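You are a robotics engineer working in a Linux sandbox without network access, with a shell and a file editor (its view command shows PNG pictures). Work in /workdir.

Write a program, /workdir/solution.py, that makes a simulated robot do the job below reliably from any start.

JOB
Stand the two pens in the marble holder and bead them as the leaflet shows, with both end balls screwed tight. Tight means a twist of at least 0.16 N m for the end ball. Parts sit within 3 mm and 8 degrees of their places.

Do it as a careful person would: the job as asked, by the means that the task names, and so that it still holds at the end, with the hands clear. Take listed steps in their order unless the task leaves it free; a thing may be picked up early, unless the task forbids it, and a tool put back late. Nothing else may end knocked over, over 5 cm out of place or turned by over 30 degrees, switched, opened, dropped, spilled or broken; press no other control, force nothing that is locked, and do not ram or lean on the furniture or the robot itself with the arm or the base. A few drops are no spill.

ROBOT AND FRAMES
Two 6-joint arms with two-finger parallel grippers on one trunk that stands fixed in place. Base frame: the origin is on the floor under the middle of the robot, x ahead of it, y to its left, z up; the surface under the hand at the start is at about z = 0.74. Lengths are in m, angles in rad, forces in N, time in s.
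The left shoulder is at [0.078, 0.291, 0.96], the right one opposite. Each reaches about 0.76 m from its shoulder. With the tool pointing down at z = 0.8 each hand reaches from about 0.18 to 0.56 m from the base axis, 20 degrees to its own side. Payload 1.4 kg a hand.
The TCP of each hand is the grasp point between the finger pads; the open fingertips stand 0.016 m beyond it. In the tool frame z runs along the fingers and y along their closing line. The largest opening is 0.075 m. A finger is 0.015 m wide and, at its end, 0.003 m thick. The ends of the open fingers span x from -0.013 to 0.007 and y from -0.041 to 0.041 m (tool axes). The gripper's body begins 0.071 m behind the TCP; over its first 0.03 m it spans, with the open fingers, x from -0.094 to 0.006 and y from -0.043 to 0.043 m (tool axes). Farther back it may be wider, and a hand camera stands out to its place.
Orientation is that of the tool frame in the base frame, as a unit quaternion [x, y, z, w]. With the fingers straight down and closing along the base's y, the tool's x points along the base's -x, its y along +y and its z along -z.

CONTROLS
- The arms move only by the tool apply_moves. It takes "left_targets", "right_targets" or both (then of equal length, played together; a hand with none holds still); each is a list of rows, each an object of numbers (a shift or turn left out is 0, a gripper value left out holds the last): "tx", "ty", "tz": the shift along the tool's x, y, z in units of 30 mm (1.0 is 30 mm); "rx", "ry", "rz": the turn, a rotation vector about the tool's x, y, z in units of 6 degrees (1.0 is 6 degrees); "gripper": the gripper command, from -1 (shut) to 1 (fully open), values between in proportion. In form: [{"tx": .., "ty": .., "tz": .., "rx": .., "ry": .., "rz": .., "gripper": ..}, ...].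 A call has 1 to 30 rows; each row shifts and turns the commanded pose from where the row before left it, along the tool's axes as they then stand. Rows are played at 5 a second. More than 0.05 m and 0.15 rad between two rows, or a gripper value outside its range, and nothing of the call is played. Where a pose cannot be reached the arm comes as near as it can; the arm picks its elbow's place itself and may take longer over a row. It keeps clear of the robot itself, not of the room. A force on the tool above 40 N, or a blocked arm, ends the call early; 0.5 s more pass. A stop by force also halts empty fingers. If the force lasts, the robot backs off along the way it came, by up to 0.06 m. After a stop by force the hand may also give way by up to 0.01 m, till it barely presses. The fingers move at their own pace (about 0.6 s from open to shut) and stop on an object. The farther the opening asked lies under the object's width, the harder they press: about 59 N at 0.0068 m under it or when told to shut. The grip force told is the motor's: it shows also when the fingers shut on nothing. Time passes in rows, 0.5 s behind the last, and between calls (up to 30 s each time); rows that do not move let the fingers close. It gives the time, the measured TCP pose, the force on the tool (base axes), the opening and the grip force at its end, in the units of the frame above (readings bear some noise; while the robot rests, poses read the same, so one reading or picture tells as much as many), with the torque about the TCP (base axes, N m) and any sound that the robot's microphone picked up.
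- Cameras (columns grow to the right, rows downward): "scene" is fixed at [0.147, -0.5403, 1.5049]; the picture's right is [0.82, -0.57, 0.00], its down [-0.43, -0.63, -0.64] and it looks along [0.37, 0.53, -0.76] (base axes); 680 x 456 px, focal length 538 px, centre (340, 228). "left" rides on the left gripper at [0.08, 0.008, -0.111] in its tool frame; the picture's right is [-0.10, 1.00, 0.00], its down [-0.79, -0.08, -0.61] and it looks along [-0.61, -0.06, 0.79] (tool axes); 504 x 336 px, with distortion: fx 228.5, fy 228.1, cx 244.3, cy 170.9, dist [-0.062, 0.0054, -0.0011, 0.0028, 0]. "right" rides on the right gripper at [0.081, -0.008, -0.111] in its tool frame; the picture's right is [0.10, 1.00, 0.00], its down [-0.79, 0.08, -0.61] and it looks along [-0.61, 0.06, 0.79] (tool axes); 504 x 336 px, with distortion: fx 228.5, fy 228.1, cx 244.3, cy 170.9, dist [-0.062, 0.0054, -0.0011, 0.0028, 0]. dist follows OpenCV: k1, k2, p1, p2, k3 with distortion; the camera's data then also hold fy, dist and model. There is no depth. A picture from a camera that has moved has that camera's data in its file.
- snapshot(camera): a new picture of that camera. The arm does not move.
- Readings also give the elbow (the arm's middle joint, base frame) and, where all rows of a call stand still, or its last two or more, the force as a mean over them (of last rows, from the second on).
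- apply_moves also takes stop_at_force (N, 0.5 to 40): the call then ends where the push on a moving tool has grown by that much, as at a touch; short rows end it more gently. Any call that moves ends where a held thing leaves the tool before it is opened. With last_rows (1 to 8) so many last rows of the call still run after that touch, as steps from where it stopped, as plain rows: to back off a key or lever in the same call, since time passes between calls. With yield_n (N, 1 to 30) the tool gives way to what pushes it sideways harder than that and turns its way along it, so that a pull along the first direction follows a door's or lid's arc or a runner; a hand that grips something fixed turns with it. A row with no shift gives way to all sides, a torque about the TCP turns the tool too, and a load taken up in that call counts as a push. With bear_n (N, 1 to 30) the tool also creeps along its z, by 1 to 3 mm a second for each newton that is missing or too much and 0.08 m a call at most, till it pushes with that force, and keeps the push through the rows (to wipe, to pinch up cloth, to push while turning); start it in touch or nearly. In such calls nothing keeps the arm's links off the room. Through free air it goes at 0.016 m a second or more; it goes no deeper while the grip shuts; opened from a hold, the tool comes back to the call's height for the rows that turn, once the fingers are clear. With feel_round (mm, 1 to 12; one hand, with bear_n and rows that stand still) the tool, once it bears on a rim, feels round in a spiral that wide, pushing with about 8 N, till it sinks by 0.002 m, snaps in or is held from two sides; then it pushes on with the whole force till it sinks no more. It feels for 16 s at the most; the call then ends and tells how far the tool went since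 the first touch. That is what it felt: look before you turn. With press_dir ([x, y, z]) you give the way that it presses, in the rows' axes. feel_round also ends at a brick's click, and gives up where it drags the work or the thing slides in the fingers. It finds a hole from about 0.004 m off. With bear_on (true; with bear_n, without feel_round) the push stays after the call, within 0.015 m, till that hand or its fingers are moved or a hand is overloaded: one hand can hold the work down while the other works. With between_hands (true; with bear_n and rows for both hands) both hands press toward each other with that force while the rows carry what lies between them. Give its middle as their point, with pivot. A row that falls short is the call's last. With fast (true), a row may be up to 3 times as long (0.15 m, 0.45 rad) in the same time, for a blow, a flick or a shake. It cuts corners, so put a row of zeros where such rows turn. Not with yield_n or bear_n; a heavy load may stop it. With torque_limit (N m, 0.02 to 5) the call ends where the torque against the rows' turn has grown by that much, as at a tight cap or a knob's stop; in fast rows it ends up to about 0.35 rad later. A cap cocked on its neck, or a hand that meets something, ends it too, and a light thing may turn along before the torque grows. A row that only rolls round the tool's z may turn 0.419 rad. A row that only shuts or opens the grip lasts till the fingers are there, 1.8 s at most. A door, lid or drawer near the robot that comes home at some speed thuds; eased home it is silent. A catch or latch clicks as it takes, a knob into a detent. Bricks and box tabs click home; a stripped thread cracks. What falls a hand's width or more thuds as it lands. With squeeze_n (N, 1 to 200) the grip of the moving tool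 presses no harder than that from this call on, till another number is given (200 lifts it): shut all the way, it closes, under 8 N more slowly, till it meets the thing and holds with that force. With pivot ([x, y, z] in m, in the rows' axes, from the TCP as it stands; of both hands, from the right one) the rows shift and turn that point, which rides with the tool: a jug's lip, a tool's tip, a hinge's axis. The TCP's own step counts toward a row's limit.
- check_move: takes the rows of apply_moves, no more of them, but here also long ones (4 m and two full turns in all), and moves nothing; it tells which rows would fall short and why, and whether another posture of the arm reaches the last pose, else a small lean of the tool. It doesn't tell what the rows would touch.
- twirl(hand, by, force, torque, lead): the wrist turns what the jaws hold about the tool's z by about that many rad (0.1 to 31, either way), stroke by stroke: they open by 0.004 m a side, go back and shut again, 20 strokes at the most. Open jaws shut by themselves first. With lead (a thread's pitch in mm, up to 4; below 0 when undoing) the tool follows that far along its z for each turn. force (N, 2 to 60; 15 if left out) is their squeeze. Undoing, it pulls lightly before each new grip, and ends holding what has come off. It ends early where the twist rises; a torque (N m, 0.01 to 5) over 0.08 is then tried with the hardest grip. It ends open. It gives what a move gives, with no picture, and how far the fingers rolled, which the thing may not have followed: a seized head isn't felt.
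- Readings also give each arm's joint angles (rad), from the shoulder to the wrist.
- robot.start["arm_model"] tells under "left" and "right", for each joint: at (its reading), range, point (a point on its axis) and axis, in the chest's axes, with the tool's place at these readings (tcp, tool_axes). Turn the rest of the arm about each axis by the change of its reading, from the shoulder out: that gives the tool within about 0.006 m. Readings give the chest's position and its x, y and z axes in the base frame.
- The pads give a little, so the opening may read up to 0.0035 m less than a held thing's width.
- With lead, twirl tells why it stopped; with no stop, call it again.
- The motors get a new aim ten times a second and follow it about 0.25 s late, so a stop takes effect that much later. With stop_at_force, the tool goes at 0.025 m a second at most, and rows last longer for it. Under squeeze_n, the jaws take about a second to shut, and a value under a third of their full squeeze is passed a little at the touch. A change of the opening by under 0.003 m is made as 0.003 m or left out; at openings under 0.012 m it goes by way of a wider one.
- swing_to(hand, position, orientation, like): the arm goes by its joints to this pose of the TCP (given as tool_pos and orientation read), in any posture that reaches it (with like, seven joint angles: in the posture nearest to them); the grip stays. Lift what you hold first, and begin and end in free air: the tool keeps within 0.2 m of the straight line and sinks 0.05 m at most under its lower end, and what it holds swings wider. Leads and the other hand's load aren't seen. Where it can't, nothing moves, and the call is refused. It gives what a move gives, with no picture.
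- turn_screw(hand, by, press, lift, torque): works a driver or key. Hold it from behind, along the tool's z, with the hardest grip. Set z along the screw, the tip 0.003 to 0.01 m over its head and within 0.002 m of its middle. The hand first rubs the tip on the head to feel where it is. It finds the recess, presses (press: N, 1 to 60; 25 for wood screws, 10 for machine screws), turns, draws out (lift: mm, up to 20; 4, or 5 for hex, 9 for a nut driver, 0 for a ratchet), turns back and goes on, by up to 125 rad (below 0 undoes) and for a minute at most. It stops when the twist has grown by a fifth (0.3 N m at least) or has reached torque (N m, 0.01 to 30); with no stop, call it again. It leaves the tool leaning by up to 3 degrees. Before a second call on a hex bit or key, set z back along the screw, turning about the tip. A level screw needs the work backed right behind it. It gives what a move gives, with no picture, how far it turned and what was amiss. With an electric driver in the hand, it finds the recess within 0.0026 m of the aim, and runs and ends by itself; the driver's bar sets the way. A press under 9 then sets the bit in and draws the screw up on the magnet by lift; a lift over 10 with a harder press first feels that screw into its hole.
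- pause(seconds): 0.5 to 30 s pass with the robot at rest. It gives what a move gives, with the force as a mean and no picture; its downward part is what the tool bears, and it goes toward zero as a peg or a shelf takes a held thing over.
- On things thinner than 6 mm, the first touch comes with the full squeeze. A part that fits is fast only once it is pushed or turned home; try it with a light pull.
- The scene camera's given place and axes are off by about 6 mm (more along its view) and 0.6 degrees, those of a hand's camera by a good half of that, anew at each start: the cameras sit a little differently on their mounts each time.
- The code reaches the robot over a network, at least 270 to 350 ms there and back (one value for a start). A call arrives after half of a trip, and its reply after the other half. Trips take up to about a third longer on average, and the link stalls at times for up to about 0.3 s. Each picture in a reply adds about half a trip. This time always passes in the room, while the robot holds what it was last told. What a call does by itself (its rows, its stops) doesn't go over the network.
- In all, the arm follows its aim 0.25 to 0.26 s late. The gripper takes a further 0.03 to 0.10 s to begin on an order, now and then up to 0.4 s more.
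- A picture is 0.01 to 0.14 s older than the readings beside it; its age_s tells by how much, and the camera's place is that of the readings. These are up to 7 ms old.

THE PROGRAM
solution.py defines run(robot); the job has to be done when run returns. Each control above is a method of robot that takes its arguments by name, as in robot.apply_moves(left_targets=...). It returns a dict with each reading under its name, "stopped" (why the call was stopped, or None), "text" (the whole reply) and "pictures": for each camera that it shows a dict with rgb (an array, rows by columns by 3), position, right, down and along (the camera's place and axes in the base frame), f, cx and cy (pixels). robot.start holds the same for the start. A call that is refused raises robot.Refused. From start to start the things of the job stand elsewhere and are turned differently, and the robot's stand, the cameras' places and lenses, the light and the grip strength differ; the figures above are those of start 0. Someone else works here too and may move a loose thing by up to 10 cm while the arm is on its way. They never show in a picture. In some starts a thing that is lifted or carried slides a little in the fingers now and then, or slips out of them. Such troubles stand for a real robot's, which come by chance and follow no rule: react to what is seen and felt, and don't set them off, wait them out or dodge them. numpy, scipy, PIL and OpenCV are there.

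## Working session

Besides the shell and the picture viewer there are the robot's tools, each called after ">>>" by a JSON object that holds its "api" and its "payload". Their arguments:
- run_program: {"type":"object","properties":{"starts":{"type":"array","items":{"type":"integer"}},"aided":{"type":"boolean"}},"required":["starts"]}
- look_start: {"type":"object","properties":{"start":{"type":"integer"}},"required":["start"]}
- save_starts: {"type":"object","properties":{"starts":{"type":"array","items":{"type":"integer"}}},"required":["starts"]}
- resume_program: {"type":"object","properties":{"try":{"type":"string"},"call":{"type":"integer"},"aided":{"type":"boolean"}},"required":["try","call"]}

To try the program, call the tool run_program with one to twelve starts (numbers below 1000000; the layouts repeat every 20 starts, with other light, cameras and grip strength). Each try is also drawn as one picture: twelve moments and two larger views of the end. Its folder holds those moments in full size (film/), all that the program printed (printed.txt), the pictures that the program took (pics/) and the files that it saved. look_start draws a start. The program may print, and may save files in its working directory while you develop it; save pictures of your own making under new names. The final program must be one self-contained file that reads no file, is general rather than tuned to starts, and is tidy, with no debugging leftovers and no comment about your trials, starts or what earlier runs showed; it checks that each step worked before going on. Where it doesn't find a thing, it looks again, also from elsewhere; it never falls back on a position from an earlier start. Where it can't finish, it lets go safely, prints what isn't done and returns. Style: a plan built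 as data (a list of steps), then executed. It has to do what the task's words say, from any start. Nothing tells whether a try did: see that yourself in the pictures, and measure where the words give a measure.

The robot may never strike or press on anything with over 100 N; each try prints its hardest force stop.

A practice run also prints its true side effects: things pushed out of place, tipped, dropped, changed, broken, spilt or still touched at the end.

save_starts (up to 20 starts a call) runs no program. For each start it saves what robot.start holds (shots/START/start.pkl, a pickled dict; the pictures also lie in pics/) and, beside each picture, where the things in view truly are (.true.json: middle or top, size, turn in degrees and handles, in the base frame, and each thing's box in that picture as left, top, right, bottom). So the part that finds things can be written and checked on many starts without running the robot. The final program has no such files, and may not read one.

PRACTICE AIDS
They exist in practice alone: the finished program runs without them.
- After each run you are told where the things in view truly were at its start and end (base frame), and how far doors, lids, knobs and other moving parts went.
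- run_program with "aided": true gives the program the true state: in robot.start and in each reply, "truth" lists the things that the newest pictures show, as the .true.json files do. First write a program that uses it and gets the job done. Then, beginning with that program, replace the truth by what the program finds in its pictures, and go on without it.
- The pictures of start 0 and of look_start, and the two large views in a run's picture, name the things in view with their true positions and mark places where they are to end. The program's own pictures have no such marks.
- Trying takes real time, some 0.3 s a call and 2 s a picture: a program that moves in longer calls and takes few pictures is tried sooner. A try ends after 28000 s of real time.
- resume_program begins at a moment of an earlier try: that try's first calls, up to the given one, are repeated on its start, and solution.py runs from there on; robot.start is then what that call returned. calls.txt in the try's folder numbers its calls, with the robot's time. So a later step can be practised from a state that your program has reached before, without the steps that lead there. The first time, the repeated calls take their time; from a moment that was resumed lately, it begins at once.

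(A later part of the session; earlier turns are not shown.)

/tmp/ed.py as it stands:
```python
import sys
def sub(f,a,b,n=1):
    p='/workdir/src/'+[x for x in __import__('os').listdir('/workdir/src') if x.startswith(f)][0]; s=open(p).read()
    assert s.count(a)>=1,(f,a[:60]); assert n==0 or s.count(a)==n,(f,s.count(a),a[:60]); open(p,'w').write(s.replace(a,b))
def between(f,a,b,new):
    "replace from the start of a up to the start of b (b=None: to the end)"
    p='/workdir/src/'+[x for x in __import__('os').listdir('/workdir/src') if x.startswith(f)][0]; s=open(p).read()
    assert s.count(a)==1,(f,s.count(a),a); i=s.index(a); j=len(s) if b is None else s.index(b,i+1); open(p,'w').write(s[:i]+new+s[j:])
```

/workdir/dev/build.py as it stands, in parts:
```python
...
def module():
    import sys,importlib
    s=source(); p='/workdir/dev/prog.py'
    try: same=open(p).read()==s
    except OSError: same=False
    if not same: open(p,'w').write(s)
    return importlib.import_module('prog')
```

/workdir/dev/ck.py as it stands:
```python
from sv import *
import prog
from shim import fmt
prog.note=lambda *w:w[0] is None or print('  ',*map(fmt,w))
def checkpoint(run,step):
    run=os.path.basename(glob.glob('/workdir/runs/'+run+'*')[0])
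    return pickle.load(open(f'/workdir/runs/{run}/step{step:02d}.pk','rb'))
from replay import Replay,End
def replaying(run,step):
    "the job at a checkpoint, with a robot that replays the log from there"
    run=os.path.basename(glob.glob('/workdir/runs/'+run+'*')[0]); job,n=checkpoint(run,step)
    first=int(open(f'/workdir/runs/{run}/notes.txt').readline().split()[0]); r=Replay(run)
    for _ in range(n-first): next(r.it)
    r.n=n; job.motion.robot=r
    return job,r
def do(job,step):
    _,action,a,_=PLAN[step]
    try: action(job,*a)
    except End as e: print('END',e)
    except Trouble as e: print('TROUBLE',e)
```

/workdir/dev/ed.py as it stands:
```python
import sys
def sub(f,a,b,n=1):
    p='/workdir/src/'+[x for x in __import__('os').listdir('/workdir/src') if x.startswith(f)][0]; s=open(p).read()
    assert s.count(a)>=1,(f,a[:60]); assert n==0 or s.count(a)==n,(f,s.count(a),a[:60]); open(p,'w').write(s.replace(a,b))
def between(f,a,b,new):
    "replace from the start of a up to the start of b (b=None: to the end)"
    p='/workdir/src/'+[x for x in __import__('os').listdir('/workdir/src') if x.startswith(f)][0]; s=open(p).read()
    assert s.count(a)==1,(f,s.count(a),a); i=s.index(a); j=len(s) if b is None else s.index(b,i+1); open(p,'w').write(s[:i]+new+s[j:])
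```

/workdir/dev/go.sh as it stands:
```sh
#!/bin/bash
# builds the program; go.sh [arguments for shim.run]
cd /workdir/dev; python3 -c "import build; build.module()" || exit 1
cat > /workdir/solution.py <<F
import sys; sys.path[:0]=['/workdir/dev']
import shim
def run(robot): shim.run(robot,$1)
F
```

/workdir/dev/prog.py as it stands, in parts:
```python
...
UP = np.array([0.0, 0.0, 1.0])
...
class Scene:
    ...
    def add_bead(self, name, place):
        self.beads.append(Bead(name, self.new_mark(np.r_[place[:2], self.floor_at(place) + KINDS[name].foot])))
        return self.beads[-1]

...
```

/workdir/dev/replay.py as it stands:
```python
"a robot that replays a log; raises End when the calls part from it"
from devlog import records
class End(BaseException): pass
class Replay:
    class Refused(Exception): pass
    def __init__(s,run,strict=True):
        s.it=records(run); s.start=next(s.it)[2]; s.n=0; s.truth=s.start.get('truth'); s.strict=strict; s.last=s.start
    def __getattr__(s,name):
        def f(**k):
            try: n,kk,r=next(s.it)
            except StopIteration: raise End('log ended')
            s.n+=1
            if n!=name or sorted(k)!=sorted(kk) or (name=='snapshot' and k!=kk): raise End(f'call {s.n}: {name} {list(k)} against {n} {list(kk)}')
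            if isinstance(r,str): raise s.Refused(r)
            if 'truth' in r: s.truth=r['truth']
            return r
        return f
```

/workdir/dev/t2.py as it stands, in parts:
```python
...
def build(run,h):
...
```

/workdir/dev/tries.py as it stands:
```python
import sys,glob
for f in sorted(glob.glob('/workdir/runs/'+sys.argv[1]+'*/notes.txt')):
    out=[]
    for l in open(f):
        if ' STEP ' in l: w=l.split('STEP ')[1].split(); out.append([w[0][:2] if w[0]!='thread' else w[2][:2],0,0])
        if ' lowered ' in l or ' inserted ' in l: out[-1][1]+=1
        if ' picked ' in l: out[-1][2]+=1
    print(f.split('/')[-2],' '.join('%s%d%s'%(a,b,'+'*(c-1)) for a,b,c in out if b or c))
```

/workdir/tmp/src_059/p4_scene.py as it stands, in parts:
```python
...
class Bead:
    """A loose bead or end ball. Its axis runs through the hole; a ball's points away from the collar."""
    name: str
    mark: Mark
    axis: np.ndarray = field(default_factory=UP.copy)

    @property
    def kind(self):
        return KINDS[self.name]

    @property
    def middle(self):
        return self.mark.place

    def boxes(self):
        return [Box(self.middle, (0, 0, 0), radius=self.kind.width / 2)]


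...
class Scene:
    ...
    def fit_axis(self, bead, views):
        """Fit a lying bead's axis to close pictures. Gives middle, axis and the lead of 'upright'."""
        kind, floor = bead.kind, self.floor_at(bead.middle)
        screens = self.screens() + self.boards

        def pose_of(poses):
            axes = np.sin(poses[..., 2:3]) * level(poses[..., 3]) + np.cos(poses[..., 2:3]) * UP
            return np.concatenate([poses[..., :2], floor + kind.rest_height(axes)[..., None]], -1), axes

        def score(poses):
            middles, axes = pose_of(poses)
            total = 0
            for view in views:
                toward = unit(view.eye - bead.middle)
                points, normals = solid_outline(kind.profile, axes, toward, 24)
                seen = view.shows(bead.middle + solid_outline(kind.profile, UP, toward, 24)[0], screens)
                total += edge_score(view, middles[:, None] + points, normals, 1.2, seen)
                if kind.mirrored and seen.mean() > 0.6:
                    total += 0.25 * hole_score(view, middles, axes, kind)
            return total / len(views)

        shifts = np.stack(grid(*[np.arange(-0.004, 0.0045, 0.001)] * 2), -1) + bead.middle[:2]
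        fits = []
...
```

>>> {"api": "resume_program", "payload": {"try": "060_start496", "call": 64, "aided": true}}

```text
start 496: the program ran to its end; ended at 380 s after 86 calls; force stops 0; side effects: none; picture: runs/062_start496/film.png
truly, at the start (base frame, m): marble pen holder middle [0.572, 0.026, 0.768], turned -92.0 degrees; beadable pen middle [0.393, 0.059, 0.758], turned -179.0 degrees; round bead middle [0.346, -0.01, 0.748], turned -81.0 degrees; disc bead middle [0.489, 0.273, 0.759], turned -91.0 degrees; melon bead middle [0.624, 0.127, 0.748], turned -147.0 degrees; disc bead middle [0.445, -0.091, 0.759], turned -94.0 degrees; round bead middle [0.527, 0.282, 0.758], turned 160.0 degrees; beadable pen middle [0.447, 0.059, 0.758], turned 1.0 degrees; round bead middle [0.332, 0.18, 0.748], turned -27.0 degrees; hexagon bead middle [0.378, -0.052, 0.748], turned -80.0 degrees; barrel bead middle [0.478, 0.159, 0.748], turned 45.0 degrees; hexagon bead middle [0.445, -0.233, 0.748], turned -169.0 degrees; end ball middle [0.436, 0.329, 0.749], turned 74.0 degrees; end ball middle [0.636, 0.032, 0.749], turned -165.0 degrees; letter tile middle [0.382, -0.44, 0.769], turned -90.0 degrees; letter tile middle [0.428, -0.44, 0.769], turned -90.0 degrees
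truly, at the end (base frame, m): marble pen holder middle [0.543, 0.026, 0.768], turned -94.0 degrees; beadable pen middle [0.393, 0.059, 0.758], turned 180.0 degrees; round bead middle [0.346, -0.01, 0.748], turned -81.0 degrees; disc bead middle [0.489, 0.273, 0.759], turned -91.0 degrees; melon bead middle [0.624, 0.127, 0.748], turned -147.0 degrees; disc bead middle [0.445, -0.091, 0.759], turned -94.0 degrees; round bead middle [0.527, 0.282, 0.758], turned 160.0 degrees; beadable pen middle [0.447, 0.059, 0.758], turned 0.0 degrees; round bead middle [0.332, 0.18, 0.748], turned -27.0 degrees; hexagon bead middle [0.378, -0.052, 0.748], turned -80.0 degrees; barrel bead middle [0.478, 0.159, 0.748], turned 45.0 degrees; hexagon bead middle [0.445, -0.233, 0.748], turned -169.0 degrees; end ball middle [0.436, 0.329, 0.749], turned 74.0 degrees; end ball middle [0.378, 0.177, 0.747], turned 104.0 degrees; letter tile middle [0.382, -0.44, 0.769], turned -90.0 degrees; letter tile middle [0.428, -0.44, 0.769], turned -90.0 degrees
Both pens stand beaded in the holder, with their end balls tight.
```

```bash
cd /workdir; cp tmp/solution_059.py solution.py; cut -c1-170 runs/062_start496/notes.txt
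```

```text
64 0 CHECKPOINT 3 cpu 0
64 0 STEP bring_holder_in_reach
64 0 hardship 26.3
64 0 shift (array([-0.022, -0.017, -0.06 ]), np.float64(4.251359310981169))
69 186 track [-1.3 4.3 11.2] 0.256
71 189 track [5.4 -2 -22.3] 0.055
88 215 track [6.1 2.5 -45.4] 0.305
95 231 holder [0.6 0 -1.6] 0.439 0.26 0.285 0.231 0.423
95 231 hardship 25.8
95 231 shift (array([-0.02640199,  0.01052611,  0.04128   ]), np.float64(3.917953573233483))
99 257 track [2 -1.7 -3.9] 0.366
101 260 track [1.2 -5.9 8.5] 0.284
113 282 track [6.1 4.1 75.8] 0.236
120 297 holder [0.6 0 -1.6] 0.457 0.275 0.203 0.228 0.321
120 297 CHECKPOINT 4 cpu 38
120 297 STEP clear_the_way
130 333 examined end ball [0.646 0.036 0.748] [0.216 -0.512 -0.832] -0.0161 4
130 333 barred end ball True
141 354 picked end ball left [0.8 0 11.7] 13.5
150 379 PRINT Both pens stand beaded in the holder, with their end balls tight.
150 379 END cpu 48
```

```bash
cd /workdir/dev; grep -n "add_bead" -A0 ../src/*.py; grep -n "def add_bead" -A6 ../src/p4_scene.py; python3 - <<'E'
from ed import *
sub('p4','''    axis: np.ndarray = field(default_factory=UP.copy)

    @property
    def kind''','''    axis: np.ndarray = field(default_factory=UP.copy)
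    handled: bool = False

    @property
    def kind''',1)
sub('p4','''        """Fit a lying bead's axis to close pictures. Gives middle, axis and the lead of 'upright'."""
''','''        """Fit a lying bead's axis to close pictures. Gives middle, axis and the lead of 'upright'.

        An end ball looks much the same on its head, but is unlikely to stand so before it has been handled.
        """
''',1)
sub('p4','''            return total / len(views)

        shifts''','''            return total / len(views) - 0.035 * (axes[:, 2] < -0.4) * (not bead.handled)

        shifts''',1)
E
```

```text
../src/p4_scene.py:414:        found = [self.add_bead(names[row], places[column])
--
../src/p4_scene.py:422:    def add_bead(self, name, place):
--
../src/p7_hands.py:160:            self.scene.add_bead(thing.name, middle)
422:    def add_bead(self, name, place):
423-        self.beads.append(Bead(name, self.new_mark(np.r_[place[:2], self.floor_at(place) + KINDS[name].foot])))
424-        return self.beads[-1]
425-
426-    def new_mark(self, place):
427-        self.calibration.marks.append(Mark(place, place, (0.004, 0.004, 0.0008)))
428-        return self.calibration.marks[-1]
```

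```bash
cd /workdir/dev; python3 - <<'E'
from ed import *
sub('p7','self.scene.add_bead(thing.name, middle)','self.scene.add_bead(thing.name, middle).handled = True',1)
E
python3 -c "import build; build.module()"; cat > t123.py <<'E'
from ck import *
for run,step in (('060_start436',2),('060_start496',2),('060_start516',2),('060_start536',2),('062_start496',4)):
    job,r=replaying(run,step); old=job.scene.fit_axis
    def fa(b,v,old=old):
        f=old(b,v); print(run,b.name,len(v),f[1].round(2),'%.3f'%f[2]); return f
    job.scene.fit_axis=fa; prog.note=lambda *w:None
    try: do(job,step)
    except Exception as e: print('div',str(e)[:60])
E
python3 t123.py 2>&1 | cut -c1-120 | tail -30
```

```text
060_start436 end ball 2 [0. 0. 1.] 0.064
060_start496 end ball 2 [0. 0. 1.] 0.017
060_start496 end ball 3 [0. 0. 1.] 0.020
060_start516 end ball 2 [0. 0. 1.] 0.045
060_start536 end ball 2 [0. 0. 1.] 0.008
060_start536 end ball 3 [0. 0. 1.] 0.024
062_start496 end ball 2 [ 0.89  0.33 -0.31] -0.015
062_start496 end ball 3 [0. 0. 1.] 0.006
062_start496 end ball 4 [0. 0. 1.] 0.005
END call 137: apply_moves ['left_targets'] against apply_moves ['left_targets', 'stop_at_force']
```

```bash
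cd /workdir/dev; python3 final.py; cp ../solution.py ../tmp/solution_063.py; ./go.sh "last=99"
```

```text
undefined set()
lines 2970 long []
```

>>> {"api": "run_program", "payload": {"starts": [556,576,596,505,501,502,510,518,500,514], "aided": true}}

```text
start 556: the program ran to its end; ended at 2462 s after 1390 calls; force stops 0; side effects: none; picture: runs/063_start556/film.png
truly, at the start (base frame, m): marble pen holder middle [0.572, 0.026, 0.768], turned -92.0 degrees; beadable pen middle [0.393, 0.059, 0.758], turned -179.0 degrees; round bead middle [0.346, -0.01, 0.748], turned -81.0 degrees; disc bead middle [0.489, 0.273, 0.759], turned -91.0 degrees; melon bead middle [0.624, 0.127, 0.748], turned -147.0 degrees; disc bead middle [0.445, -0.091, 0.759], turned -94.0 degrees; round bead middle [0.527, 0.282, 0.758], turned 160.0 degrees; beadable pen middle [0.447, 0.059, 0.758], turned 1.0 degrees; round bead middle [0.332, 0.18, 0.748], turned -27.0 degrees; hexagon bead middle [0.378, -0.052, 0.748], turned -80.0 degrees; barrel bead middle [0.478, 0.159, 0.748], turned 45.0 degrees; hexagon bead middle [0.445, -0.233, 0.748], turned -169.0 degrees; end ball middle [0.436, 0.329, 0.749], turned 74.0 degrees; end ball middle [0.636, 0.032, 0.749], turned -165.0 degrees; letter tile middle [0.382, -0.44, 0.769], turned -90.0 degrees; letter tile middle [0.428, -0.44, 0.769], turned -90.0 degrees
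truly, at the end (base frame, m): marble pen holder middle [0.548, 0.026, 0.768], turned -78.0 degrees; beadable pen middle [0.541, 0.062, 0.827], turned -42.0 degrees; round bead middle [0.541, 0.062, 0.844], turned -12.0 degrees; disc bead middle [0.541, 0.062, 0.88], turned -54.0 degrees; melon bead middle [0.54, 0.062, 0.868], turned -164.0 degrees; disc bead middle [0.541, 0.062, 0.856], turned -49.0 degrees; round bead middle [0.541, 0.062, 0.892], turned 175.0 degrees; beadable pen middle [0.555, -0.01, 0.827], turned -31.0 degrees; round bead middle [0.556, -0.009, 0.844], turned -1.0 degrees; hexagon bead middle [0.556, -0.01, 0.86], turned 15.0 degrees; barrel bead middle [0.556, -0.01, 0.876], turned 73.0 degrees; hexagon bead middle [0.555, -0.011, 0.892], turned -63.0 degrees; end ball middle [0.555, -0.011, 0.909], turned 36.0 degrees; end ball middle [0.541, 0.061, 0.909], turned 65.0 degrees; letter tile middle [0.382, -0.44, 0.769], turned -90.0 degrees; letter tile middle [0.428, -0.44, 0.769], turned -90.0 degrees
Trouble: the target is not where it was.
Both pens stand beaded in the holder, with their end balls tight.

start 576: the program ran to its end; ended at 2504 s after 1369 calls; force stops 0; side effects: none; picture: runs/063_start576/film.png
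truly, at the start (base frame, m): marble pen holder middle [0.572, 0.026, 0.768], turned -92.0 degrees; beadable pen middle [0.393, 0.059, 0.758], turned -179.0 degrees; round bead middle [0.346, -0.01, 0.748], turned -81.0 degrees; disc bead middle [0.489, 0.273, 0.759], turned -91.0 degrees; melon bead middle [0.624, 0.127, 0.748], turned -147.0 degrees; disc bead middle [0.445, -0.091, 0.759], turned -94.0 degrees; round bead middle [0.527, 0.282, 0.758], turned 160.0 degrees; beadable pen middle [0.447, 0.059, 0.758], turned 1.0 degrees; round bead middle [0.332, 0.18, 0.748], turned -27.0 degrees; hexagon bead middle [0.378, -0.052, 0.748], turned -80.0 degrees; barrel bead middle [0.478, 0.159, 0.748], turned 45.0 degrees; hexagon bead middle [0.445, -0.233, 0.748], turned -169.0 degrees; end ball middle [0.436, 0.329, 0.749], turned 74.0 degrees; letter tile middle [0.382, -0.44, 0.769], turned -90.0 degrees; letter tile middle [0.428, -0.44, 0.769], turned -90.0 degrees; letter tile middle [0.474, -0.44, 0.769], turned -90.0 degrees
truly, at the end (base frame, m): marble pen holder middle [0.545, 0.025, 0.768], turned -82.0 degrees; beadable pen middle [0.54, 0.06, 0.827], turned -64.0 degrees; round bead middle [0.541, 0.06, 0.844], turned 5.0 degrees; disc bead middle [0.541, 0.06, 0.88], turned -62.0 degrees; melon bead middle [0.541, 0.06, 0.868], turned -103.0 degrees; disc bead middle [0.541, 0.06, 0.856], turned -45.0 degrees; round bead middle [0.541, 0.06, 0.892], turned 120.0 degrees; beadable pen middle [0.551, -0.011, 0.827], turned -49.0 degrees; round bead middle [0.551, -0.012, 0.844], turned -38.0 degrees; hexagon bead middle [0.551, -0.012, 0.86], turned -42.0 degrees; barrel bead middle [0.551, -0.013, 0.876], turned 16.0 degrees; hexagon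 bead middle [0.551, -0.013, 0.892], turned -155.0 degrees; end ball middle [0.551, -0.013, 0.909], turned 105.0 degrees; end ball middle [0.54, 0.06, 0.909], turned -107.0 degrees; letter tile middle [0.382, -0.44, 0.769], turned -90.0 degrees; letter tile middle [0.428, -0.44, 0.769], turned -90.0 degrees
Trouble: the green melon is no longer where it was.
Both pens stand beaded in the holder, with their end balls tight.

start 596: the program ran to its end; ended at 2911 s after 1502 calls; force stops 0; side effects: none; picture: runs/063_start596/film.png
truly, at the start (base frame, m): marble pen holder middle [0.572, 0.026, 0.768], turned -92.0 degrees; beadable pen middle [0.393, 0.059, 0.758], turned -179.0 degrees; round bead middle [0.346, -0.01, 0.748], turned -81.0 degrees; disc bead middle [0.489, 0.273, 0.759], turned -91.0 degrees; melon bead middle [0.624, 0.127, 0.748], turned -147.0 degrees; disc bead middle [0.445, -0.091, 0.759], turned -94.0 degrees; round bead middle [0.527, 0.282, 0.758], turned 160.0 degrees; beadable pen middle [0.447, 0.059, 0.758], turned 1.0 degrees; round bead middle [0.332, 0.18, 0.748], turned -27.0 degrees; hexagon bead middle [0.378, -0.052, 0.748], turned -80.0 degrees; barrel bead middle [0.478, 0.159, 0.748], turned 45.0 degrees; hexagon bead middle [0.445, -0.233, 0.748], turned -169.0 degrees; end ball middle [0.436, 0.329, 0.749], turned 74.0 degrees; end ball middle [0.636, 0.032, 0.749], turned -165.0 degrees; letter tile middle [0.382, -0.44, 0.769], turned -90.0 degrees; letter tile middle [0.428, -0.44, 0.769], turned -90.0 degrees
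truly, at the end (base frame, m): marble pen holder middle [0.536, 0.036, 0.768], turned -76.0 degrees; beadable pen middle [0.529, 0.07, 0.827], turned -65.0 degrees; round bead middle [0.53, 0.07, 0.844], turned -18.0 degrees; disc bead middle [0.531, 0.07, 0.88], turned -70.0 degrees; melon bead middle [0.531, 0.07, 0.868], turned -151.0 degrees; disc bead middle [0.53, 0.07, 0.856], turned -67.0 degrees; round bead middle [0.531, 0.07, 0.892], turned 177.0 degrees; beadable pen middle [0.546, 0.001, 0.827], turned -50.0 degrees; round bead middle [0.547, 0.001, 0.844], turned 3.0 degrees; hexagon bead middle [0.547, 0.001, 0.86], turned -99.0 degrees; barrel bead middle [0.547, 0.001, 0.876], turned 79.0 degrees; hexagon bead middle [0.548, 0.001, 0.892], turned -39.0 degrees; end ball middle [0.531, 0.07, 0.909], turned -89.0 degrees; end ball middle [0.548, 0.001, 0.909], turned -173.0 degrees; letter tile middle [0.382, -0.44, 0.769], turned -90.0 degrees; letter tile middle [0.428, -0.44, 0.769], turned -90.0 degrees
Trouble: the end ball is out of reach.
Trouble: the end ball is out of reach.
Trouble: the end ball is out of reach.
Trouble: the left hand does not hold the end ball.
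Trouble: the end ball is out of reach.
Trouble: the end ball is out of reach.
Trouble: the end ball is out of reach.
Both pens stand beaded in the holder, with their end balls tight.

start 505: the program ran to its end; ended at 3209 s after 1406 calls; force stops 0; side effects: none; picture: runs/063_start505/film.png
truly, at the start (base frame, m): marble pen holder middle [0.501, -0.267, 0.768], turned -37.0 degrees; beadable pen middle [0.375, 0.088, 0.758], turned 180.0 degrees; round bead middle [0.616, -0.143, 0.748], turned 125.0 degrees; disc bead middle [0.51, 0.271, 0.759], turned -85.0 degrees; melon bead middle [0.284, -0.12, 0.748], turned 59.0 degrees; disc bead middle [0.367, -0.092, 0.759], turned -91.0 degrees; round bead middle [0.47, 0.251, 0.758], turned 41.0 degrees; beadable pen middle [0.429, 0.088, 0.758], turned 0.0 degrees; round bead middle [0.596, 0.155, 0.748], turned 102.0 degrees; hexagon bead middle [0.444, -0.038, 0.748], turned -112.0 degrees; barrel bead middle [0.564, 0.298, 0.758], turned -65.0 degrees; hexagon bead middle [0.272, -0.137, 0.749], turned 69.0 degrees; end ball middle [0.669, 0.263, 0.749], turned -33.0 degrees; end ball middle [0.298, -0.077, 0.749], turned 105.0 degrees; bead board middle [0.457, -0.121, 0.751], turned -91.0 degrees; spare bead middle [0.547, -0.094, 0.763], turned -91.0 degrees
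truly, at the end (base frame, m): marble pen holder middle [0.482, -0.256, 0.768], turned -26.0 degrees; beadable pen middle [0.45, -0.241, 0.827], turned -81.0 degrees; round bead middle [0.45, -0.241, 0.844], turned -90.0 degrees; disc bead middle [0.51, 0.271, 0.759], turned -85.0 degrees; melon bead middle [0.45, -0.241, 0.868], turned 77.0 degrees; disc bead middle [0.45, -0.241, 0.856], turned 2.0 degrees; round bead middle [0.47, 0.251, 0.758], turned 41.0 degrees; beadable pen middle [0.515, -0.272, 0.827], turned -74.0 degrees; round bead middle [0.596, 0.155, 0.748], turned 102.0 degrees; hexagon bead middle [0.444, -0.038, 0.748], turned -112.0 degrees; barrel bead middle [0.564, 0.298, 0.758], turned -65.0 degrees; hexagon bead middle [0.272, -0.137, 0.749], turned 69.0 degrees; end ball middle [0.669, 0.263, 0.749], turned -33.0 degrees; end ball middle [0.298, -0.077, 0.749], turned 105.0 degrees; letter tile middle [0.332, -0.44, 0.769], turned -90.0 degrees; letter tile middle [0.378, -0.44, 0.769], turned -90.0 degrees
Trouble: the pink round is no longer where it was.
Trouble: the white disc cannot be made out.
Trouble: the white disc cannot be made out.
Trouble: the white disc cannot be made out.
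Trouble: the white disc cannot be made out.
Trouble: the white disc cannot be made out.
Trouble: the white disc cannot be made out.
Trouble: the white disc cannot be made out.
Trouble: the white disc cannot be made out.
Not done: thread bead 4 of the gold pen (white disc); thread bead 5 of the gold pen (pink

start 501: the program ran to its end; ended at 2092 s after 1072 calls; force stops 0; side effects: none; picture: runs/063_start501/film.png
truly, at the start (base frame, m): marble pen holder middle [0.445, 0.016, 0.768], turned 82.0 degrees; beadable pen middle [0.277, 0.068, 0.758], turned 179.0 degrees; round bead middle [0.521, 0.038, 0.748], turned -33.0 degrees; disc bead middle [0.346, 0.259, 0.759], turned -92.0 degrees; melon bead middle [0.229, -0.011, 0.748], turned -112.0 degrees; disc bead middle [0.315, -0.092, 0.759], turned -90.0 degrees; round bead middle [0.233, 0.23, 0.748], turned 178.0 degrees; beadable pen middle [0.331, 0.066, 0.758], turned -1.0 degrees; round bead middle [0.4, 0.167, 0.748], turned 136.0 degrees; hexagon bead middle [0.275, -0.05, 0.748], turned 103.0 degrees; barrel bead middle [0.389, 0.261, 0.758], turned 26.0 degrees; hexagon bead middle [0.497, -0.192, 0.748], turned -109.0 degrees; end ball middle [0.265, 0.329, 0.749], turned 145.0 degrees; end ball middle [0.379, -0.059, 0.747], turned 176.0 degrees; letter tile middle [0.328, -0.44, 0.769], turned -90.0 degrees; letter tile middle [0.282, -0.44, 0.769], turned -90.0 degrees
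truly, at the end (base frame, m): marble pen holder middle [0.457, 0.074, 0.768], turned 81.0 degrees; beadable pen middle [0.464, 0.11, 0.827], turned -6.0 degrees; round bead middle [0.464, 0.109, 0.844], turned -83.0 degrees; disc bead middle [0.464, 0.11, 0.856], turned -78.0 degrees; melon bead middle [0.465, 0.11, 0.868], turned -92.0 degrees; disc bead middle [0.465, 0.11, 0.88], turned -19.0 degrees; round bead middle [0.465, 0.109, 0.892], turned -161.0 degrees; beadable pen middle [0.452, 0.037, 0.827], turned -48.0 degrees; round bead middle [0.452, 0.037, 0.844], turned 154.0 degrees; hexagon bead middle [0.452, 0.037, 0.86], turned 126.0 degrees; barrel bead middle [0.452, 0.037, 0.876], turned 51.0 degrees; hexagon bead middle [0.452, 0.036, 0.892], turned 2.0 degrees; end ball middle [0.452, 0.036, 0.909], turned 130.0 degrees; end ball middle [0.465, 0.109, 0.909], turned 118.0 degrees; letter tile middle [0.282, -0.44, 0.769], turned -90.0 degrees; letter tile middle [0.328, -0.44, 0.769], turned -90.0 degrees
Trouble: the target is not where it was.
Both pens stand beaded in the holder, with their end balls tight.

start 502: the program ran to its end; ended at 1999 s after 1046 calls; force stops 0; side effects: none; picture: runs/063_start502/film.png
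truly, at the start (base frame, m): marble pen holder middle [0.446, -0.008, 0.768], turned -56.0 degrees; beadable pen middle [0.213, 0.014, 0.758], turned 173.0 degrees; round bead middle [0.395, -0.191, 0.758], turned 79.0 degrees; disc bead middle [0.299, 0.244, 0.759], turned -89.0 degrees; melon bead middle [0.328, -0.277, 0.748], turned 38.0 degrees; disc bead middle [0.198, -0.154, 0.759], turned -87.0 degrees; round bead middle [0.481, 0.111, 0.748], turned 39.0 degrees; beadable pen middle [0.267, 0.007, 0.758], turned -6.0 degrees; round bead middle [0.203, 0.238, 0.748], turned -104.0 degrees; hexagon bead middle [0.419, -0.273, 0.748], turned 58.0 degrees; barrel bead middle [0.336, 0.119, 0.748], turned -174.0 degrees; hexagon bead middle [0.257, -0.173, 0.758], turned -90.0 degrees; end ball middle [0.416, 0.181, 0.759], turned 121.0 degrees; end ball middle [0.332, -0.084, 0.749], turned 70.0 degrees; spare bead middle [0.24, 0.187, 0.763], turned -89.0 degrees; bead board middle [0.33, 0.217, 0.751], turned -89.0 degrees
truly, at the end (base frame, m): marble pen holder middle [0.446, -0.009, 0.768], turned -56.0 degrees; beadable pen middle [0.426, 0.021, 0.827], turned 8.0 degrees; beadable pen middle [0.466, -0.039, 0.827], turned -11.0 degrees; round bead middle [0.466, -0.039, 0.844], turned 153.0 degrees; hexagon bead middle [0.466, -0.04, 0.86], turned 158.0 degrees; barrel bead middle [0.467, -0.04, 0.876], turned -134.0 degrees; hexagon bead middle [0.466, -0.039, 0.892], turned -154.0 degrees; end ball middle [0.467, -0.039, 0.909], turned 75.0 degrees; letter tile middle [0.324, -0.49, 0.769], turned -90.0 degrees; letter tile middle [0.37, -0.49, 0.769], turned -90.0 degrees; tile holder middle [0.325, -0.49, 0.751], turned -90.0 degrees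; letter tile middle [0.416, -0.49, 0.769], turned -90.0 degrees; spare bead middle [0.24, 0.187, 0.763], turned -89.0 degrees; spare bead middle [0.419, 0.246, 0.759], turned -89.0 degrees; bead board middle [0.33, 0.217, 0.751], turned -89.0 degrees; bead board middle [0.289, -0.177, 0.751], turned -87.0 degrees
Trouble: the teal round is out of reach.
Both pens stand beaded in the holder, with their end balls tight.

start 510: the program ran to its end; ended at 2279 s after 1124 calls; force stops 0; side effects: none; picture: runs/063_start510/film.png
truly, at the start (base frame, m): marble pen holder middle [0.432, -0.02, 0.768], turned 4.0 degrees; beadable pen middle [0.204, -0.029, 0.758], turned 178.0 degrees; round bead middle [0.422, -0.303, 0.748], turned 30.0 degrees; disc bead middle [0.325, 0.168, 0.759], turned -90.0 degrees; melon bead middle [0.226, -0.216, 0.748], turned -161.0 degrees; disc bead middle [0.265, -0.192, 0.759], turned -90.0 degrees; round bead middle [0.176, 0.082, 0.748], turned -117.0 degrees; beadable pen middle [0.258, -0.032, 0.758], turned -2.0 degrees; round bead middle [0.433, 0.235, 0.748], turned 136.0 degrees; hexagon bead middle [0.214, -0.153, 0.748], turned -88.0 degrees; barrel bead middle [0.463, 0.071, 0.748], turned -39.0 degrees; hexagon bead middle [0.406, -0.255, 0.758], turned 53.0 degrees; end ball middle [0.306, 0.201, 0.749], turned 134.0 degrees; end ball middle [0.389, -0.145, 0.749], turned -56.0 degrees; spare bead middle [0.265, 0.112, 0.763], turned -90.0 degrees; bead board middle [0.355, -0.22, 0.751], turned -90.0 degrees
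truly, at the end (base frame, m): marble pen holder middle [0.433, -0.02, 0.768], turned 4.0 degrees; beadable pen middle [0.47, -0.017, 0.827], turned 23.0 degrees; round bead middle [0.471, -0.017, 0.892], turned 144.0 degrees; disc bead middle [0.471, -0.018, 0.856], turned -42.0 degrees; melon bead middle [0.471, -0.017, 0.868], turned -147.0 degrees; disc bead middle [0.471, -0.017, 0.88], turned 14.0 degrees; round bead middle [0.471, -0.017, 0.844], turned 111.0 degrees; beadable pen middle [0.397, -0.023, 0.827], turned -11.0 degrees; round bead middle [0.397, -0.023, 0.844], turned -149.0 degrees; hexagon bead middle [0.396, -0.024, 0.86], turned -122.0 degrees; barrel bead middle [0.397, -0.023, 0.876], turned 24.0 degrees; hexagon bead middle [0.396, -0.024, 0.892], turned -143.0 degrees; end ball middle [0.397, -0.024, 0.909], turned 60.0 degrees; end ball middle [0.472, -0.017, 0.909], turned -55.0 degrees; letter tile middle [0.324, -0.54, 0.769], turned -90.0 degrees; letter tile middle [0.37, -0.54, 0.769], turned -90.0 degrees
Trouble: the pink round is no longer where it was.
Both pens stand beaded in the holder, with their end balls tight.

start 518: the program ran to its end; ended at 2459 s after 1293 calls; force stops 0; side effects: none; picture: runs/063_start518/film.png
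truly, at the start (base frame, m): marble pen holder middle [0.509, -0.056, 0.768], turned -80.0 degrees; beadable pen middle [0.329, -0.032, 0.758], turned 166.0 degrees; round bead middle [0.434, -0.022, 0.748], turned -16.0 degrees; disc bead middle [0.425, 0.168, 0.759], turned -90.0 degrees; melon bead middle [0.399, -0.293, 0.748], turned 117.0 degrees; disc bead middle [0.327, -0.173, 0.759], turned -88.0 degrees; round bead middle [0.5, 0.056, 0.748], turned 28.0 degrees; beadable pen middle [0.381, -0.045, 0.758], turned -13.0 degrees; round bead middle [0.486, 0.228, 0.748], turned -40.0 degrees; hexagon bead middle [0.465, -0.313, 0.748], turned 48.0 degrees; barrel bead middle [0.519, 0.107, 0.758], turned -102.0 degrees; hexagon bead middle [0.436, -0.196, 0.758], turned -9.0 degrees; end ball middle [0.471, 0.201, 0.747], turned -1.0 degrees; end ball middle [0.582, -0.076, 0.749], turned 76.0 degrees; spare bead middle [0.365, 0.112, 0.763], turned -90.0 degrees; pen rest middle [0.362, -0.011, 0.747], turned -104.0 degrees
truly, at the end (base frame, m): marble pen holder middle [0.509, -0.057, 0.768], turned -79.0 degrees; beadable pen middle [0.503, -0.022, 0.827], turned -82.0 degrees; round bead middle [0.503, -0.022, 0.844], turned 117.0 degrees; disc bead middle [0.503, -0.023, 0.88], turned -46.0 degrees; melon bead middle [0.503, -0.023, 0.868], turned -101.0 degrees; disc bead middle [0.503, -0.023, 0.856], turned 35.0 degrees; round bead middle [0.503, -0.023, 0.892], turned 89.0 degrees; beadable pen middle [0.515, -0.092, 0.827], turned -35.0 degrees; round bead middle [0.515, -0.091, 0.844], turned 5.0 degrees; hexagon bead middle [0.515, -0.092, 0.86], turned -160.0 degrees; barrel bead middle [0.514, -0.092, 0.876], turned -115.0 degrees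; hexagon bead middle [0.513, -0.091, 0.892], turned 124.0 degrees; end ball middle [0.513, -0.092, 0.909], turned 19.0 degrees; end ball middle [0.503, -0.023, 0.909], turned 66.0 degrees; letter tile middle [0.332, -0.54, 0.769], turned -90.0 degrees; letter tile middle [0.378, -0.54, 0.769], turned -90.0 degrees
Both pens stand beaded in the holder, with their end balls tight.

start 500: the program ran to its end; ended at 2073 s after 1102 calls; force stops 0; side effects: none; picture: runs/063_start500/film.png
truly, at the start (base frame, m): marble pen holder middle [0.501, -0.004, 0.768], turned 142.0 degrees; beadable pen middle [0.332, -0.058, 0.758], turned -176.0 degrees; round bead middle [0.315, -0.286, 0.748], turned -178.0 degrees; disc bead middle [0.437, 0.17, 0.759], turned -95.0 degrees; melon bead middle [0.517, -0.283, 0.748], turned -86.0 degrees; disc bead middle [0.365, -0.192, 0.759], turned -90.0 degrees; round bead middle [0.452, 0.245, 0.748], turned 104.0 degrees; beadable pen middle [0.385, -0.055, 0.758], turned 4.0 degrees; round bead middle [0.337, 0.236, 0.748], turned -97.0 degrees; hexagon bead middle [0.4, -0.298, 0.748], turned -143.0 degrees; barrel bead middle [0.465, 0.107, 0.758], turned 9.0 degrees; hexagon bead middle [0.278, -0.036, 0.748], turned -119.0 degrees; end ball middle [0.301, 0.231, 0.749], turned 146.0 degrees; end ball middle [0.464, -0.127, 0.749], turned -136.0 degrees; spare bead middle [0.373, 0.119, 0.763], turned -95.0 degrees; pen rest middle [0.357, -0.028, 0.747], turned -87.0 degrees
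truly, at the end (base frame, m): marble pen holder middle [0.501, -0.004, 0.768], turned 143.0 degrees; beadable pen middle [0.474, 0.019, 0.827], turned 2.0 degrees; round bead middle [0.475, 0.019, 0.892], turned -63.0 degrees; disc bead middle [0.475, 0.018, 0.856], turned -49.0 degrees; melon bead middle [0.475, 0.018, 0.868], turned 36.0 degrees; disc bead middle [0.475, 0.018, 0.88], turned 14.0 degrees; round bead middle [0.474, 0.018, 0.844], turned 112.0 degrees; beadable pen middle [0.53, -0.025, 0.827], turned 7.0 degrees; round bead middle [0.53, -0.025, 0.844], turned -112.0 degrees; hexagon bead middle [0.53, -0.025, 0.86], turned -46.0 degrees; barrel bead middle [0.531, -0.025, 0.876], turned 27.0 degrees; hexagon bead middle [0.531, -0.025, 0.892], turned -146.0 degrees; end ball middle [0.531, -0.025, 0.909], turned 112.0 degrees; end ball middle [0.475, 0.019, 0.909], turned -143.0 degrees; letter tile middle [0.332, -0.54, 0.769], turned -90.0 degrees; letter tile middle [0.378, -0.54, 0.769], turned -90.0 degrees
Both pens stand beaded in the holder, with their end balls tight.

start 514: the program ran to its end; ended at 1987 s after 1055 calls; force stops 0; side effects: none; picture: runs/063_start514/film.png
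truly, at the start (base frame, m): marble pen holder middle [0.491, 0.083, 0.768], turned -46.0 degrees; beadable pen middle [0.301, 0.065, 0.758], turned 179.0 degrees; round bead middle [0.251, -0.097, 0.748], turned -168.0 degrees; disc bead middle [0.389, 0.257, 0.759], turned -86.0 degrees; melon bead middle [0.554, -0.039, 0.748], turned 171.0 degrees; disc bead middle [0.315, -0.092, 0.759], turned -90.0 degrees; round bead middle [0.383, 0.338, 0.748], turned -129.0 degrees; beadable pen middle [0.355, 0.063, 0.758], turned -1.0 degrees; round bead middle [0.268, 0.221, 0.748], turned 48.0 degrees; hexagon bead middle [0.27, -0.218, 0.748], turned 27.0 degrees; barrel bead middle [0.25, 0.081, 0.748], turned 9.0 degrees; hexagon bead middle [0.494, -0.047, 0.748], turned 161.0 degrees; end ball middle [0.256, 0.292, 0.749], turned -40.0 degrees; end ball middle [0.426, -0.192, 0.749], turned 27.0 degrees; spare bead middle [0.334, 0.197, 0.763], turned -86.0 degrees; bead board middle [0.421, 0.231, 0.751], turned -86.0 degrees
truly, at the end (base frame, m): marble pen holder middle [0.491, 0.084, 0.768], turned -46.0 degrees; beadable pen middle [0.466, 0.109, 0.827], turned -11.0 degrees; round bead middle [0.465, 0.107, 0.892], turned -57.0 degrees; disc bead middle [0.466, 0.108, 0.856], turned -73.0 degrees; melon bead middle [0.466, 0.107, 0.868], turned 106.0 degrees; disc bead middle [0.466, 0.107, 0.88], turned -15.0 degrees; round bead middle [0.466, 0.108, 0.844], turned 167.0 degrees; beadable pen middle [0.516, 0.056, 0.827], turned 19.0 degrees; round bead middle [0.516, 0.056, 0.844], turned 69.0 degrees; hexagon bead middle [0.516, 0.056, 0.86], turned 76.0 degrees; barrel bead middle [0.516, 0.056, 0.876], turned 68.0 degrees; hexagon bead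 middle [0.516, 0.055, 0.892], turned 137.0 degrees; end ball middle [0.517, 0.055, 0.909], turned -42.0 degrees; end ball middle [0.465, 0.106, 0.909], turned -42.0 degrees; letter tile middle [0.328, -0.44, 0.769], turned -90.0 degrees; letter tile middle [0.374, -0.44, 0.769], turned -90.0 degrees
Trouble: the pink round is no longer where it was.
Both pens stand beaded in the holder, with their end balls tight.
```

```bash
cd /workdir; cp tmp/solution_059.py solution.py; cd dev; python3 tries.py 063
```

```text
063_start500 st1 st1 pi1 wh1 gr1 wh1 pi1 te1 ye3 br1 or1 en1 en1
063_start501 st0 st1 st1 pi1 wh1 gr1 wh1 pi1 te1 ye1 br1 or1 en2++ en3
063_start502 st1 st1 pi1 wh1 gr1 wh1 pi1 te1 ye1 br1 or1 en1 en1
063_start505 st1 st4 pi0 pi1 wh2 gr1
063_start510 st1 st1 pi0 pi1 wh1 gr1+ wh1 pi1 te1 ye1 br1 or1 en1 en1
063_start514 st1 st1 pi1 wh1 gr1 wh1 pi1 te1 ye1 br1 or1 en1 en3
063_start518 cl0 st1 st1 pi1 wh1 gr1 wh1 pi1 te1 ye1 br1 or1 en1 en1++
063_start556 st0 st1 st1 pi1 wh1 gr1 wh1 pi1 te1 ye1 br1 or1 en1 en1
063_start576 st2 st1 pi1 wh1 gr1 wh1 pi1 te1 ye1 br1 or1 en1 en3
063_start596 st1 st1 pi1 wh1 gr1 wh1 pi1 te1 ye2 br2 or2 en1 en1
```

```bash
cd /workdir; cmp solution.py tmp/solution_059.py && echo "solution is the 059 file"; cd runs; sed -n 1,22p 063_start505/notes.txt | cut -c1-420; echo ...; sed -n '/STEP thread gold white disc 3/,$p' 063_start505/notes.txt | cut -c1-140 | head -50
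```

```text
solution is the 059 file
0 0 CHECKPOINT 0 cpu 0
0 0 STEP survey
44 75 holder [0.493 -0.267 -0.642] 0.372 0.209 0.217 0.203
44 75 gold 0.758 0.44 [0.303 0.36] [0.337 0.544] 0.821 [0.368 0.091 0.758]
44 75 gold 0.745 0.203 [0.138 0.143] [0.155 0.143] 0.355 [0.415 -0.015 0.745]
44 75 purple 0.758 0.686 [0.406 0.401] [0.407 0.597] 0.926 [0.421 0.091 0.758]
44 75 purple 0.745 0.17 [0.434 0.331] [0.434 0.448] 0.295 [0.427 0.131 0.745]
44 75 beads [('pink round', [0.1, 2.5, 9.1]), ('pink round', [0.1, 2.5, 9.1]), ('white disc', [0.5, 4.3, 19.3]), ('white disc', [0.5, 4.3, 19.3]), ('green melon', [0.7, 27.4, 28.0]), ('teal round', [1.2, 5.5, 38.7]), ('yellow hexagon', [0.4, 18.8, 19.2]), ('brown barrel', [1.3, 8.4, 9.3]), ('orange hexagon', [0.7, 6.6, 8.7]), ('end ball', [0.5, 1.8, 4.6]), ('end ball', [0.5, 1.8, 4.6]), ('red hexagon', [0.3, 29.1, 40
44 75 holder [0.495 -0.267 -0.641] 0.38 0.211 0.175 0.208 0.38
44 75 beads [('pink round', [0.0, 1.2, 26.4]), ('pink round', [0.0, 1.2, 26.4]), ('white disc', [0.4, 18.2, 27.1]), ('white disc', [0.4, 18.2, 27.1]), ('green melon', [0.3, 31.6, 38.1]), ('teal round', [0.7, 4.3, 35.8]), ('yellow hexagon', [0.3, 18.9, 19.0]), ('brown barrel', [0.7, 7.2, 9.4]), ('orange hexagon', [1.6, 6.7, 9.8]), ('end ball', [0.5, 1.0, 3.6]), ('end ball', [0.5, 1.0, 3.6]), ('red hexagon', [0.2, 41.4
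44 75 survey 0.375 13 [12, 7, 11, 10, 7, 17, 6, 9, 3, 9, 12, 11, 5]
44 75 CHECKPOINT 1 cpu 32
44 75 STEP check_holder
47 109 track [-1.3 0 -1.8] 0.408
47 109 CHECKPOINT 2 cpu 32
47 109 STEP find_hidden
54 130 beads [('white disc', [13.7, 47.1])]
67 162 beads [('white disc', [17.8])]
73 173 beads [('white disc', [13.7, 49.3, 53.7])]
84 203 beads [('white disc', [12.5, 47.4])]
95 228 beads [('white disc', [45.7, 95.8])]
101 239 beads [('white disc', [21.2, 31.0, 39.3])]
...
769 1529 STEP thread gold white disc 3
776 1544 beads [('white disc', [3.6, 154.3])]
790 1577 beads [('white disc', [18.2])]
797 1596 beads [('white disc', [10.8, 47.9, 49.4])]
808 1623 beads [('white disc', [15.4, 22.1, 47.5])]
822 1659 beads [('white disc', [22.3, 47.0, 66.2])]
829 1678 beads [('white disc', [45.3, 46.5, 53.3])]
835 1691 beads [('white disc', [10.9, 19.9, 21.4])]
839 1700 PRINT Trouble: the white disc cannot be made out.
839 1700 STEP thread gold white disc 3
843 1708 track [1.9 -1.9 9] 0.45
843 1708 hardship 2.02
850 1724 beads [('white disc', [4.9, 5.9, 12.4])]
862 1755 beads [('white disc', [2.9, 7.3, 12.6])]
874 1788 beads [('white disc', [1.4, 3.4, 5.5])]
886 1820 beads [('white disc', [11.7, 12.6, 13.9])]
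891 1836 PRINT Trouble: the white disc cannot be made out.
891 1836 STEP thread gold white disc 3
895 1845 track [-0.1 1 -2.4] 0.439
895 1845 hardship 2.08
902 1862 beads [('white disc', [53.5])]
909 1882 beads [('white disc', [38.4, 49.1, 61.7])]
915 1895 beads [('white disc', [2.6, 11.2, 19.7])]
929 1934 beads [('white disc', [60.9])]
936 1953 beads [('white disc', [34.2, 49.8, 64.5])]
942 1967 beads [('white disc', [7.2, 10.2, 25.9])]
955 1999 beads [('white disc', [4.4, 16.2, 61.5])]
967 2033 beads [('white disc', [63.8])]
975 2054 beads [('white disc', [47.1, 61.5, 62.4])]
981 2068 beads [('white disc', [12.2, 19.1, 26.1])]
985 2076 PRINT Trouble: the white disc cannot be made out.
985 2076 STEP thread gold white disc 3
989 2084 track [0.1 0.3 1.7] 0.452
989 2084 hardship 2.1
996 2101 beads [('white disc', [16.0, 28.8, 55.2])]
1004 2120 beads [('white disc', [17.5, 30.9, 65.3])]
1010 2132 beads [('white disc', [18.9, 19.6, 20.7])]
1018 2157 beads [('white disc', [1.5, 12.1, 87.0])]
1029 2183 beads [('white disc', [68.9])]
1036 2203 beads [('white disc', [38.8, 48.0, 56.6])]
1042 2217 beads [('white disc', [11.6, 12.5, 25.9])]
1055 2250 beads [('white disc', [2.2, 17.1, 66.1])]
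1067 2284 beads [('white disc', [19.0, 49.4])]
1074 2304 beads [('white disc', [38.8, 46.0, 63.9])]
1080 2318 beads [('white disc', [11.2, 25.8, 27.0])]
1084 2326 PRINT Trouble: the white disc cannot be made out.
1084 2326 STEP thread gold white disc 3
1088 2334 track [0 -1.2 -2.5] 0.45
1088 2334 hardship 2.06
1095 2354 beads [('white disc', [1.1, 1.2, 2.1])]
```

```bash
cd /workdir; sed -n '/def find_beads/,/def add_bead/p' src/p4_scene.py; sed -n '/def outline_in_sight/,/def sideways/p' src/p4_scene.py
```

```text
    def find_beads(self, views, names, area=WORK_AREA):
        """Look for beads of these kinds, apart from those already known. Gives the new ones."""
        taken = [box for thing in self.beads + list(self.pens.values()) for box in thing.boxes()]
        taken += [Box(box.middle, box.half + UP, box.axes, 0.015 if box.half[2] == KIT_HEIGHT else -0.007)
                  for box in self.kit] + self.decoys
        blobs = [blob for height in (TABLE + 0.0085, BOARD_TOP + 0.01)
                 for blob in zip(*shared_blobs(views, area_grid(height, area), self.screens()))]
        if any(pen.beads for pen in self.pens.values()):
            on_holder = area_grid(HOLDER_TOP + 0.0085, self.holder.middle[:2] + np.array([[-0.08], [0.08]]))
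            blobs += [(place, tone + [0, 0, MARBLE_LIGHTNESS], strength)
                      for place, tone, strength in zip(*shared_blobs(views, on_holder, self.screens()))
                      if self.floor_at(place) == HOLDER_TOP]
        blobs = [blob for blob in blobs if min((box.distance(blob[0]) for box in taken), default=1) > 0.004]
        blobs.sort(key=lambda blob: -blob[2])
        blobs = [blob for i, blob in enumerate(blobs) if self.on_table(blob[0], -0.01)
                 and all(norm((blob[0] - other[0])[:2]) > 0.017 for other in blobs[:i])]
        places, tones, strengths = (np.reshape([blob[k] for blob in blobs], shape)
                                    for k, shape in enumerate([(-1, 3), (-1, 3), -1]))
        usual = np.array([0.33 * norm(np.array(KINDS[name].tone)) for name in names])[:, None]
        cost = np.array([tone_miss(tones, KINDS[name])**2 for name in names]).reshape(len(names), -1)
        cost = cost + 3 * np.maximum(np.log(usual / strengths), 0)**2
        note("beads", [(name, np.sort(row)[:3].round(1).tolist()) for name, row in zip(names, cost)])
        found = [self.add_bead(names[row], places[column])
                 for row, column in zip(*linear_sum_assignment(np.c_[cost, np.full((len(names),) * 2, 16)]))
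                 if column < len(blobs)]
        for bead in found:
            for view in views:
                self.sight(view, bead, 0.006)
        return found

    def add_bead(self, name, place):
    def outline_in_sight(self, view, bead, least=0.7):
        """A lying bead's outline and which of its points a picture shows, or None if it shows too few."""
        toward, distance = unit(view.eye - bead.middle), norm(view.eye - bead.middle)
        if toward[2] < 0.1 or distance > 0.55 or not view.shows(bead.middle):
            return None
        outline = solid_outline(bead.kind.profile, bead.axis, toward)
        screens = self.screens() + [other.boxes()[0] for other in self.beads
                                    if OVERLAP < norm(other.middle - bead.middle) < 0.06
                                    and norm(view.eye - other.middle) < distance]
        screens += self.boards * (self.floor_at(bead.middle) == TABLE)
        seen = view.shows(bead.middle + 1.15 * outline[0], screens)
        return (outline, seen) if seen.mean() > least else None

    def sight(self, view, bead, search):
        """Measure a lying bead in a picture for the calibration. Tells if it was made out."""
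        outline, seen = self.outline_in_sight(view, bead) or (None, None)
        if not outline:
            return False
        found, fit = measure(view, bead.middle, outline, search, seen / seen.mean())
        if fit < 0.25 or tint_share(view, found + 0.6 * outline[0][seen], bead.kind) < 0.5:
            return False
        bead.mark.sightings.append((view, view.ray_to(found), 0.4))
        return True


def sideways(view, point):
```

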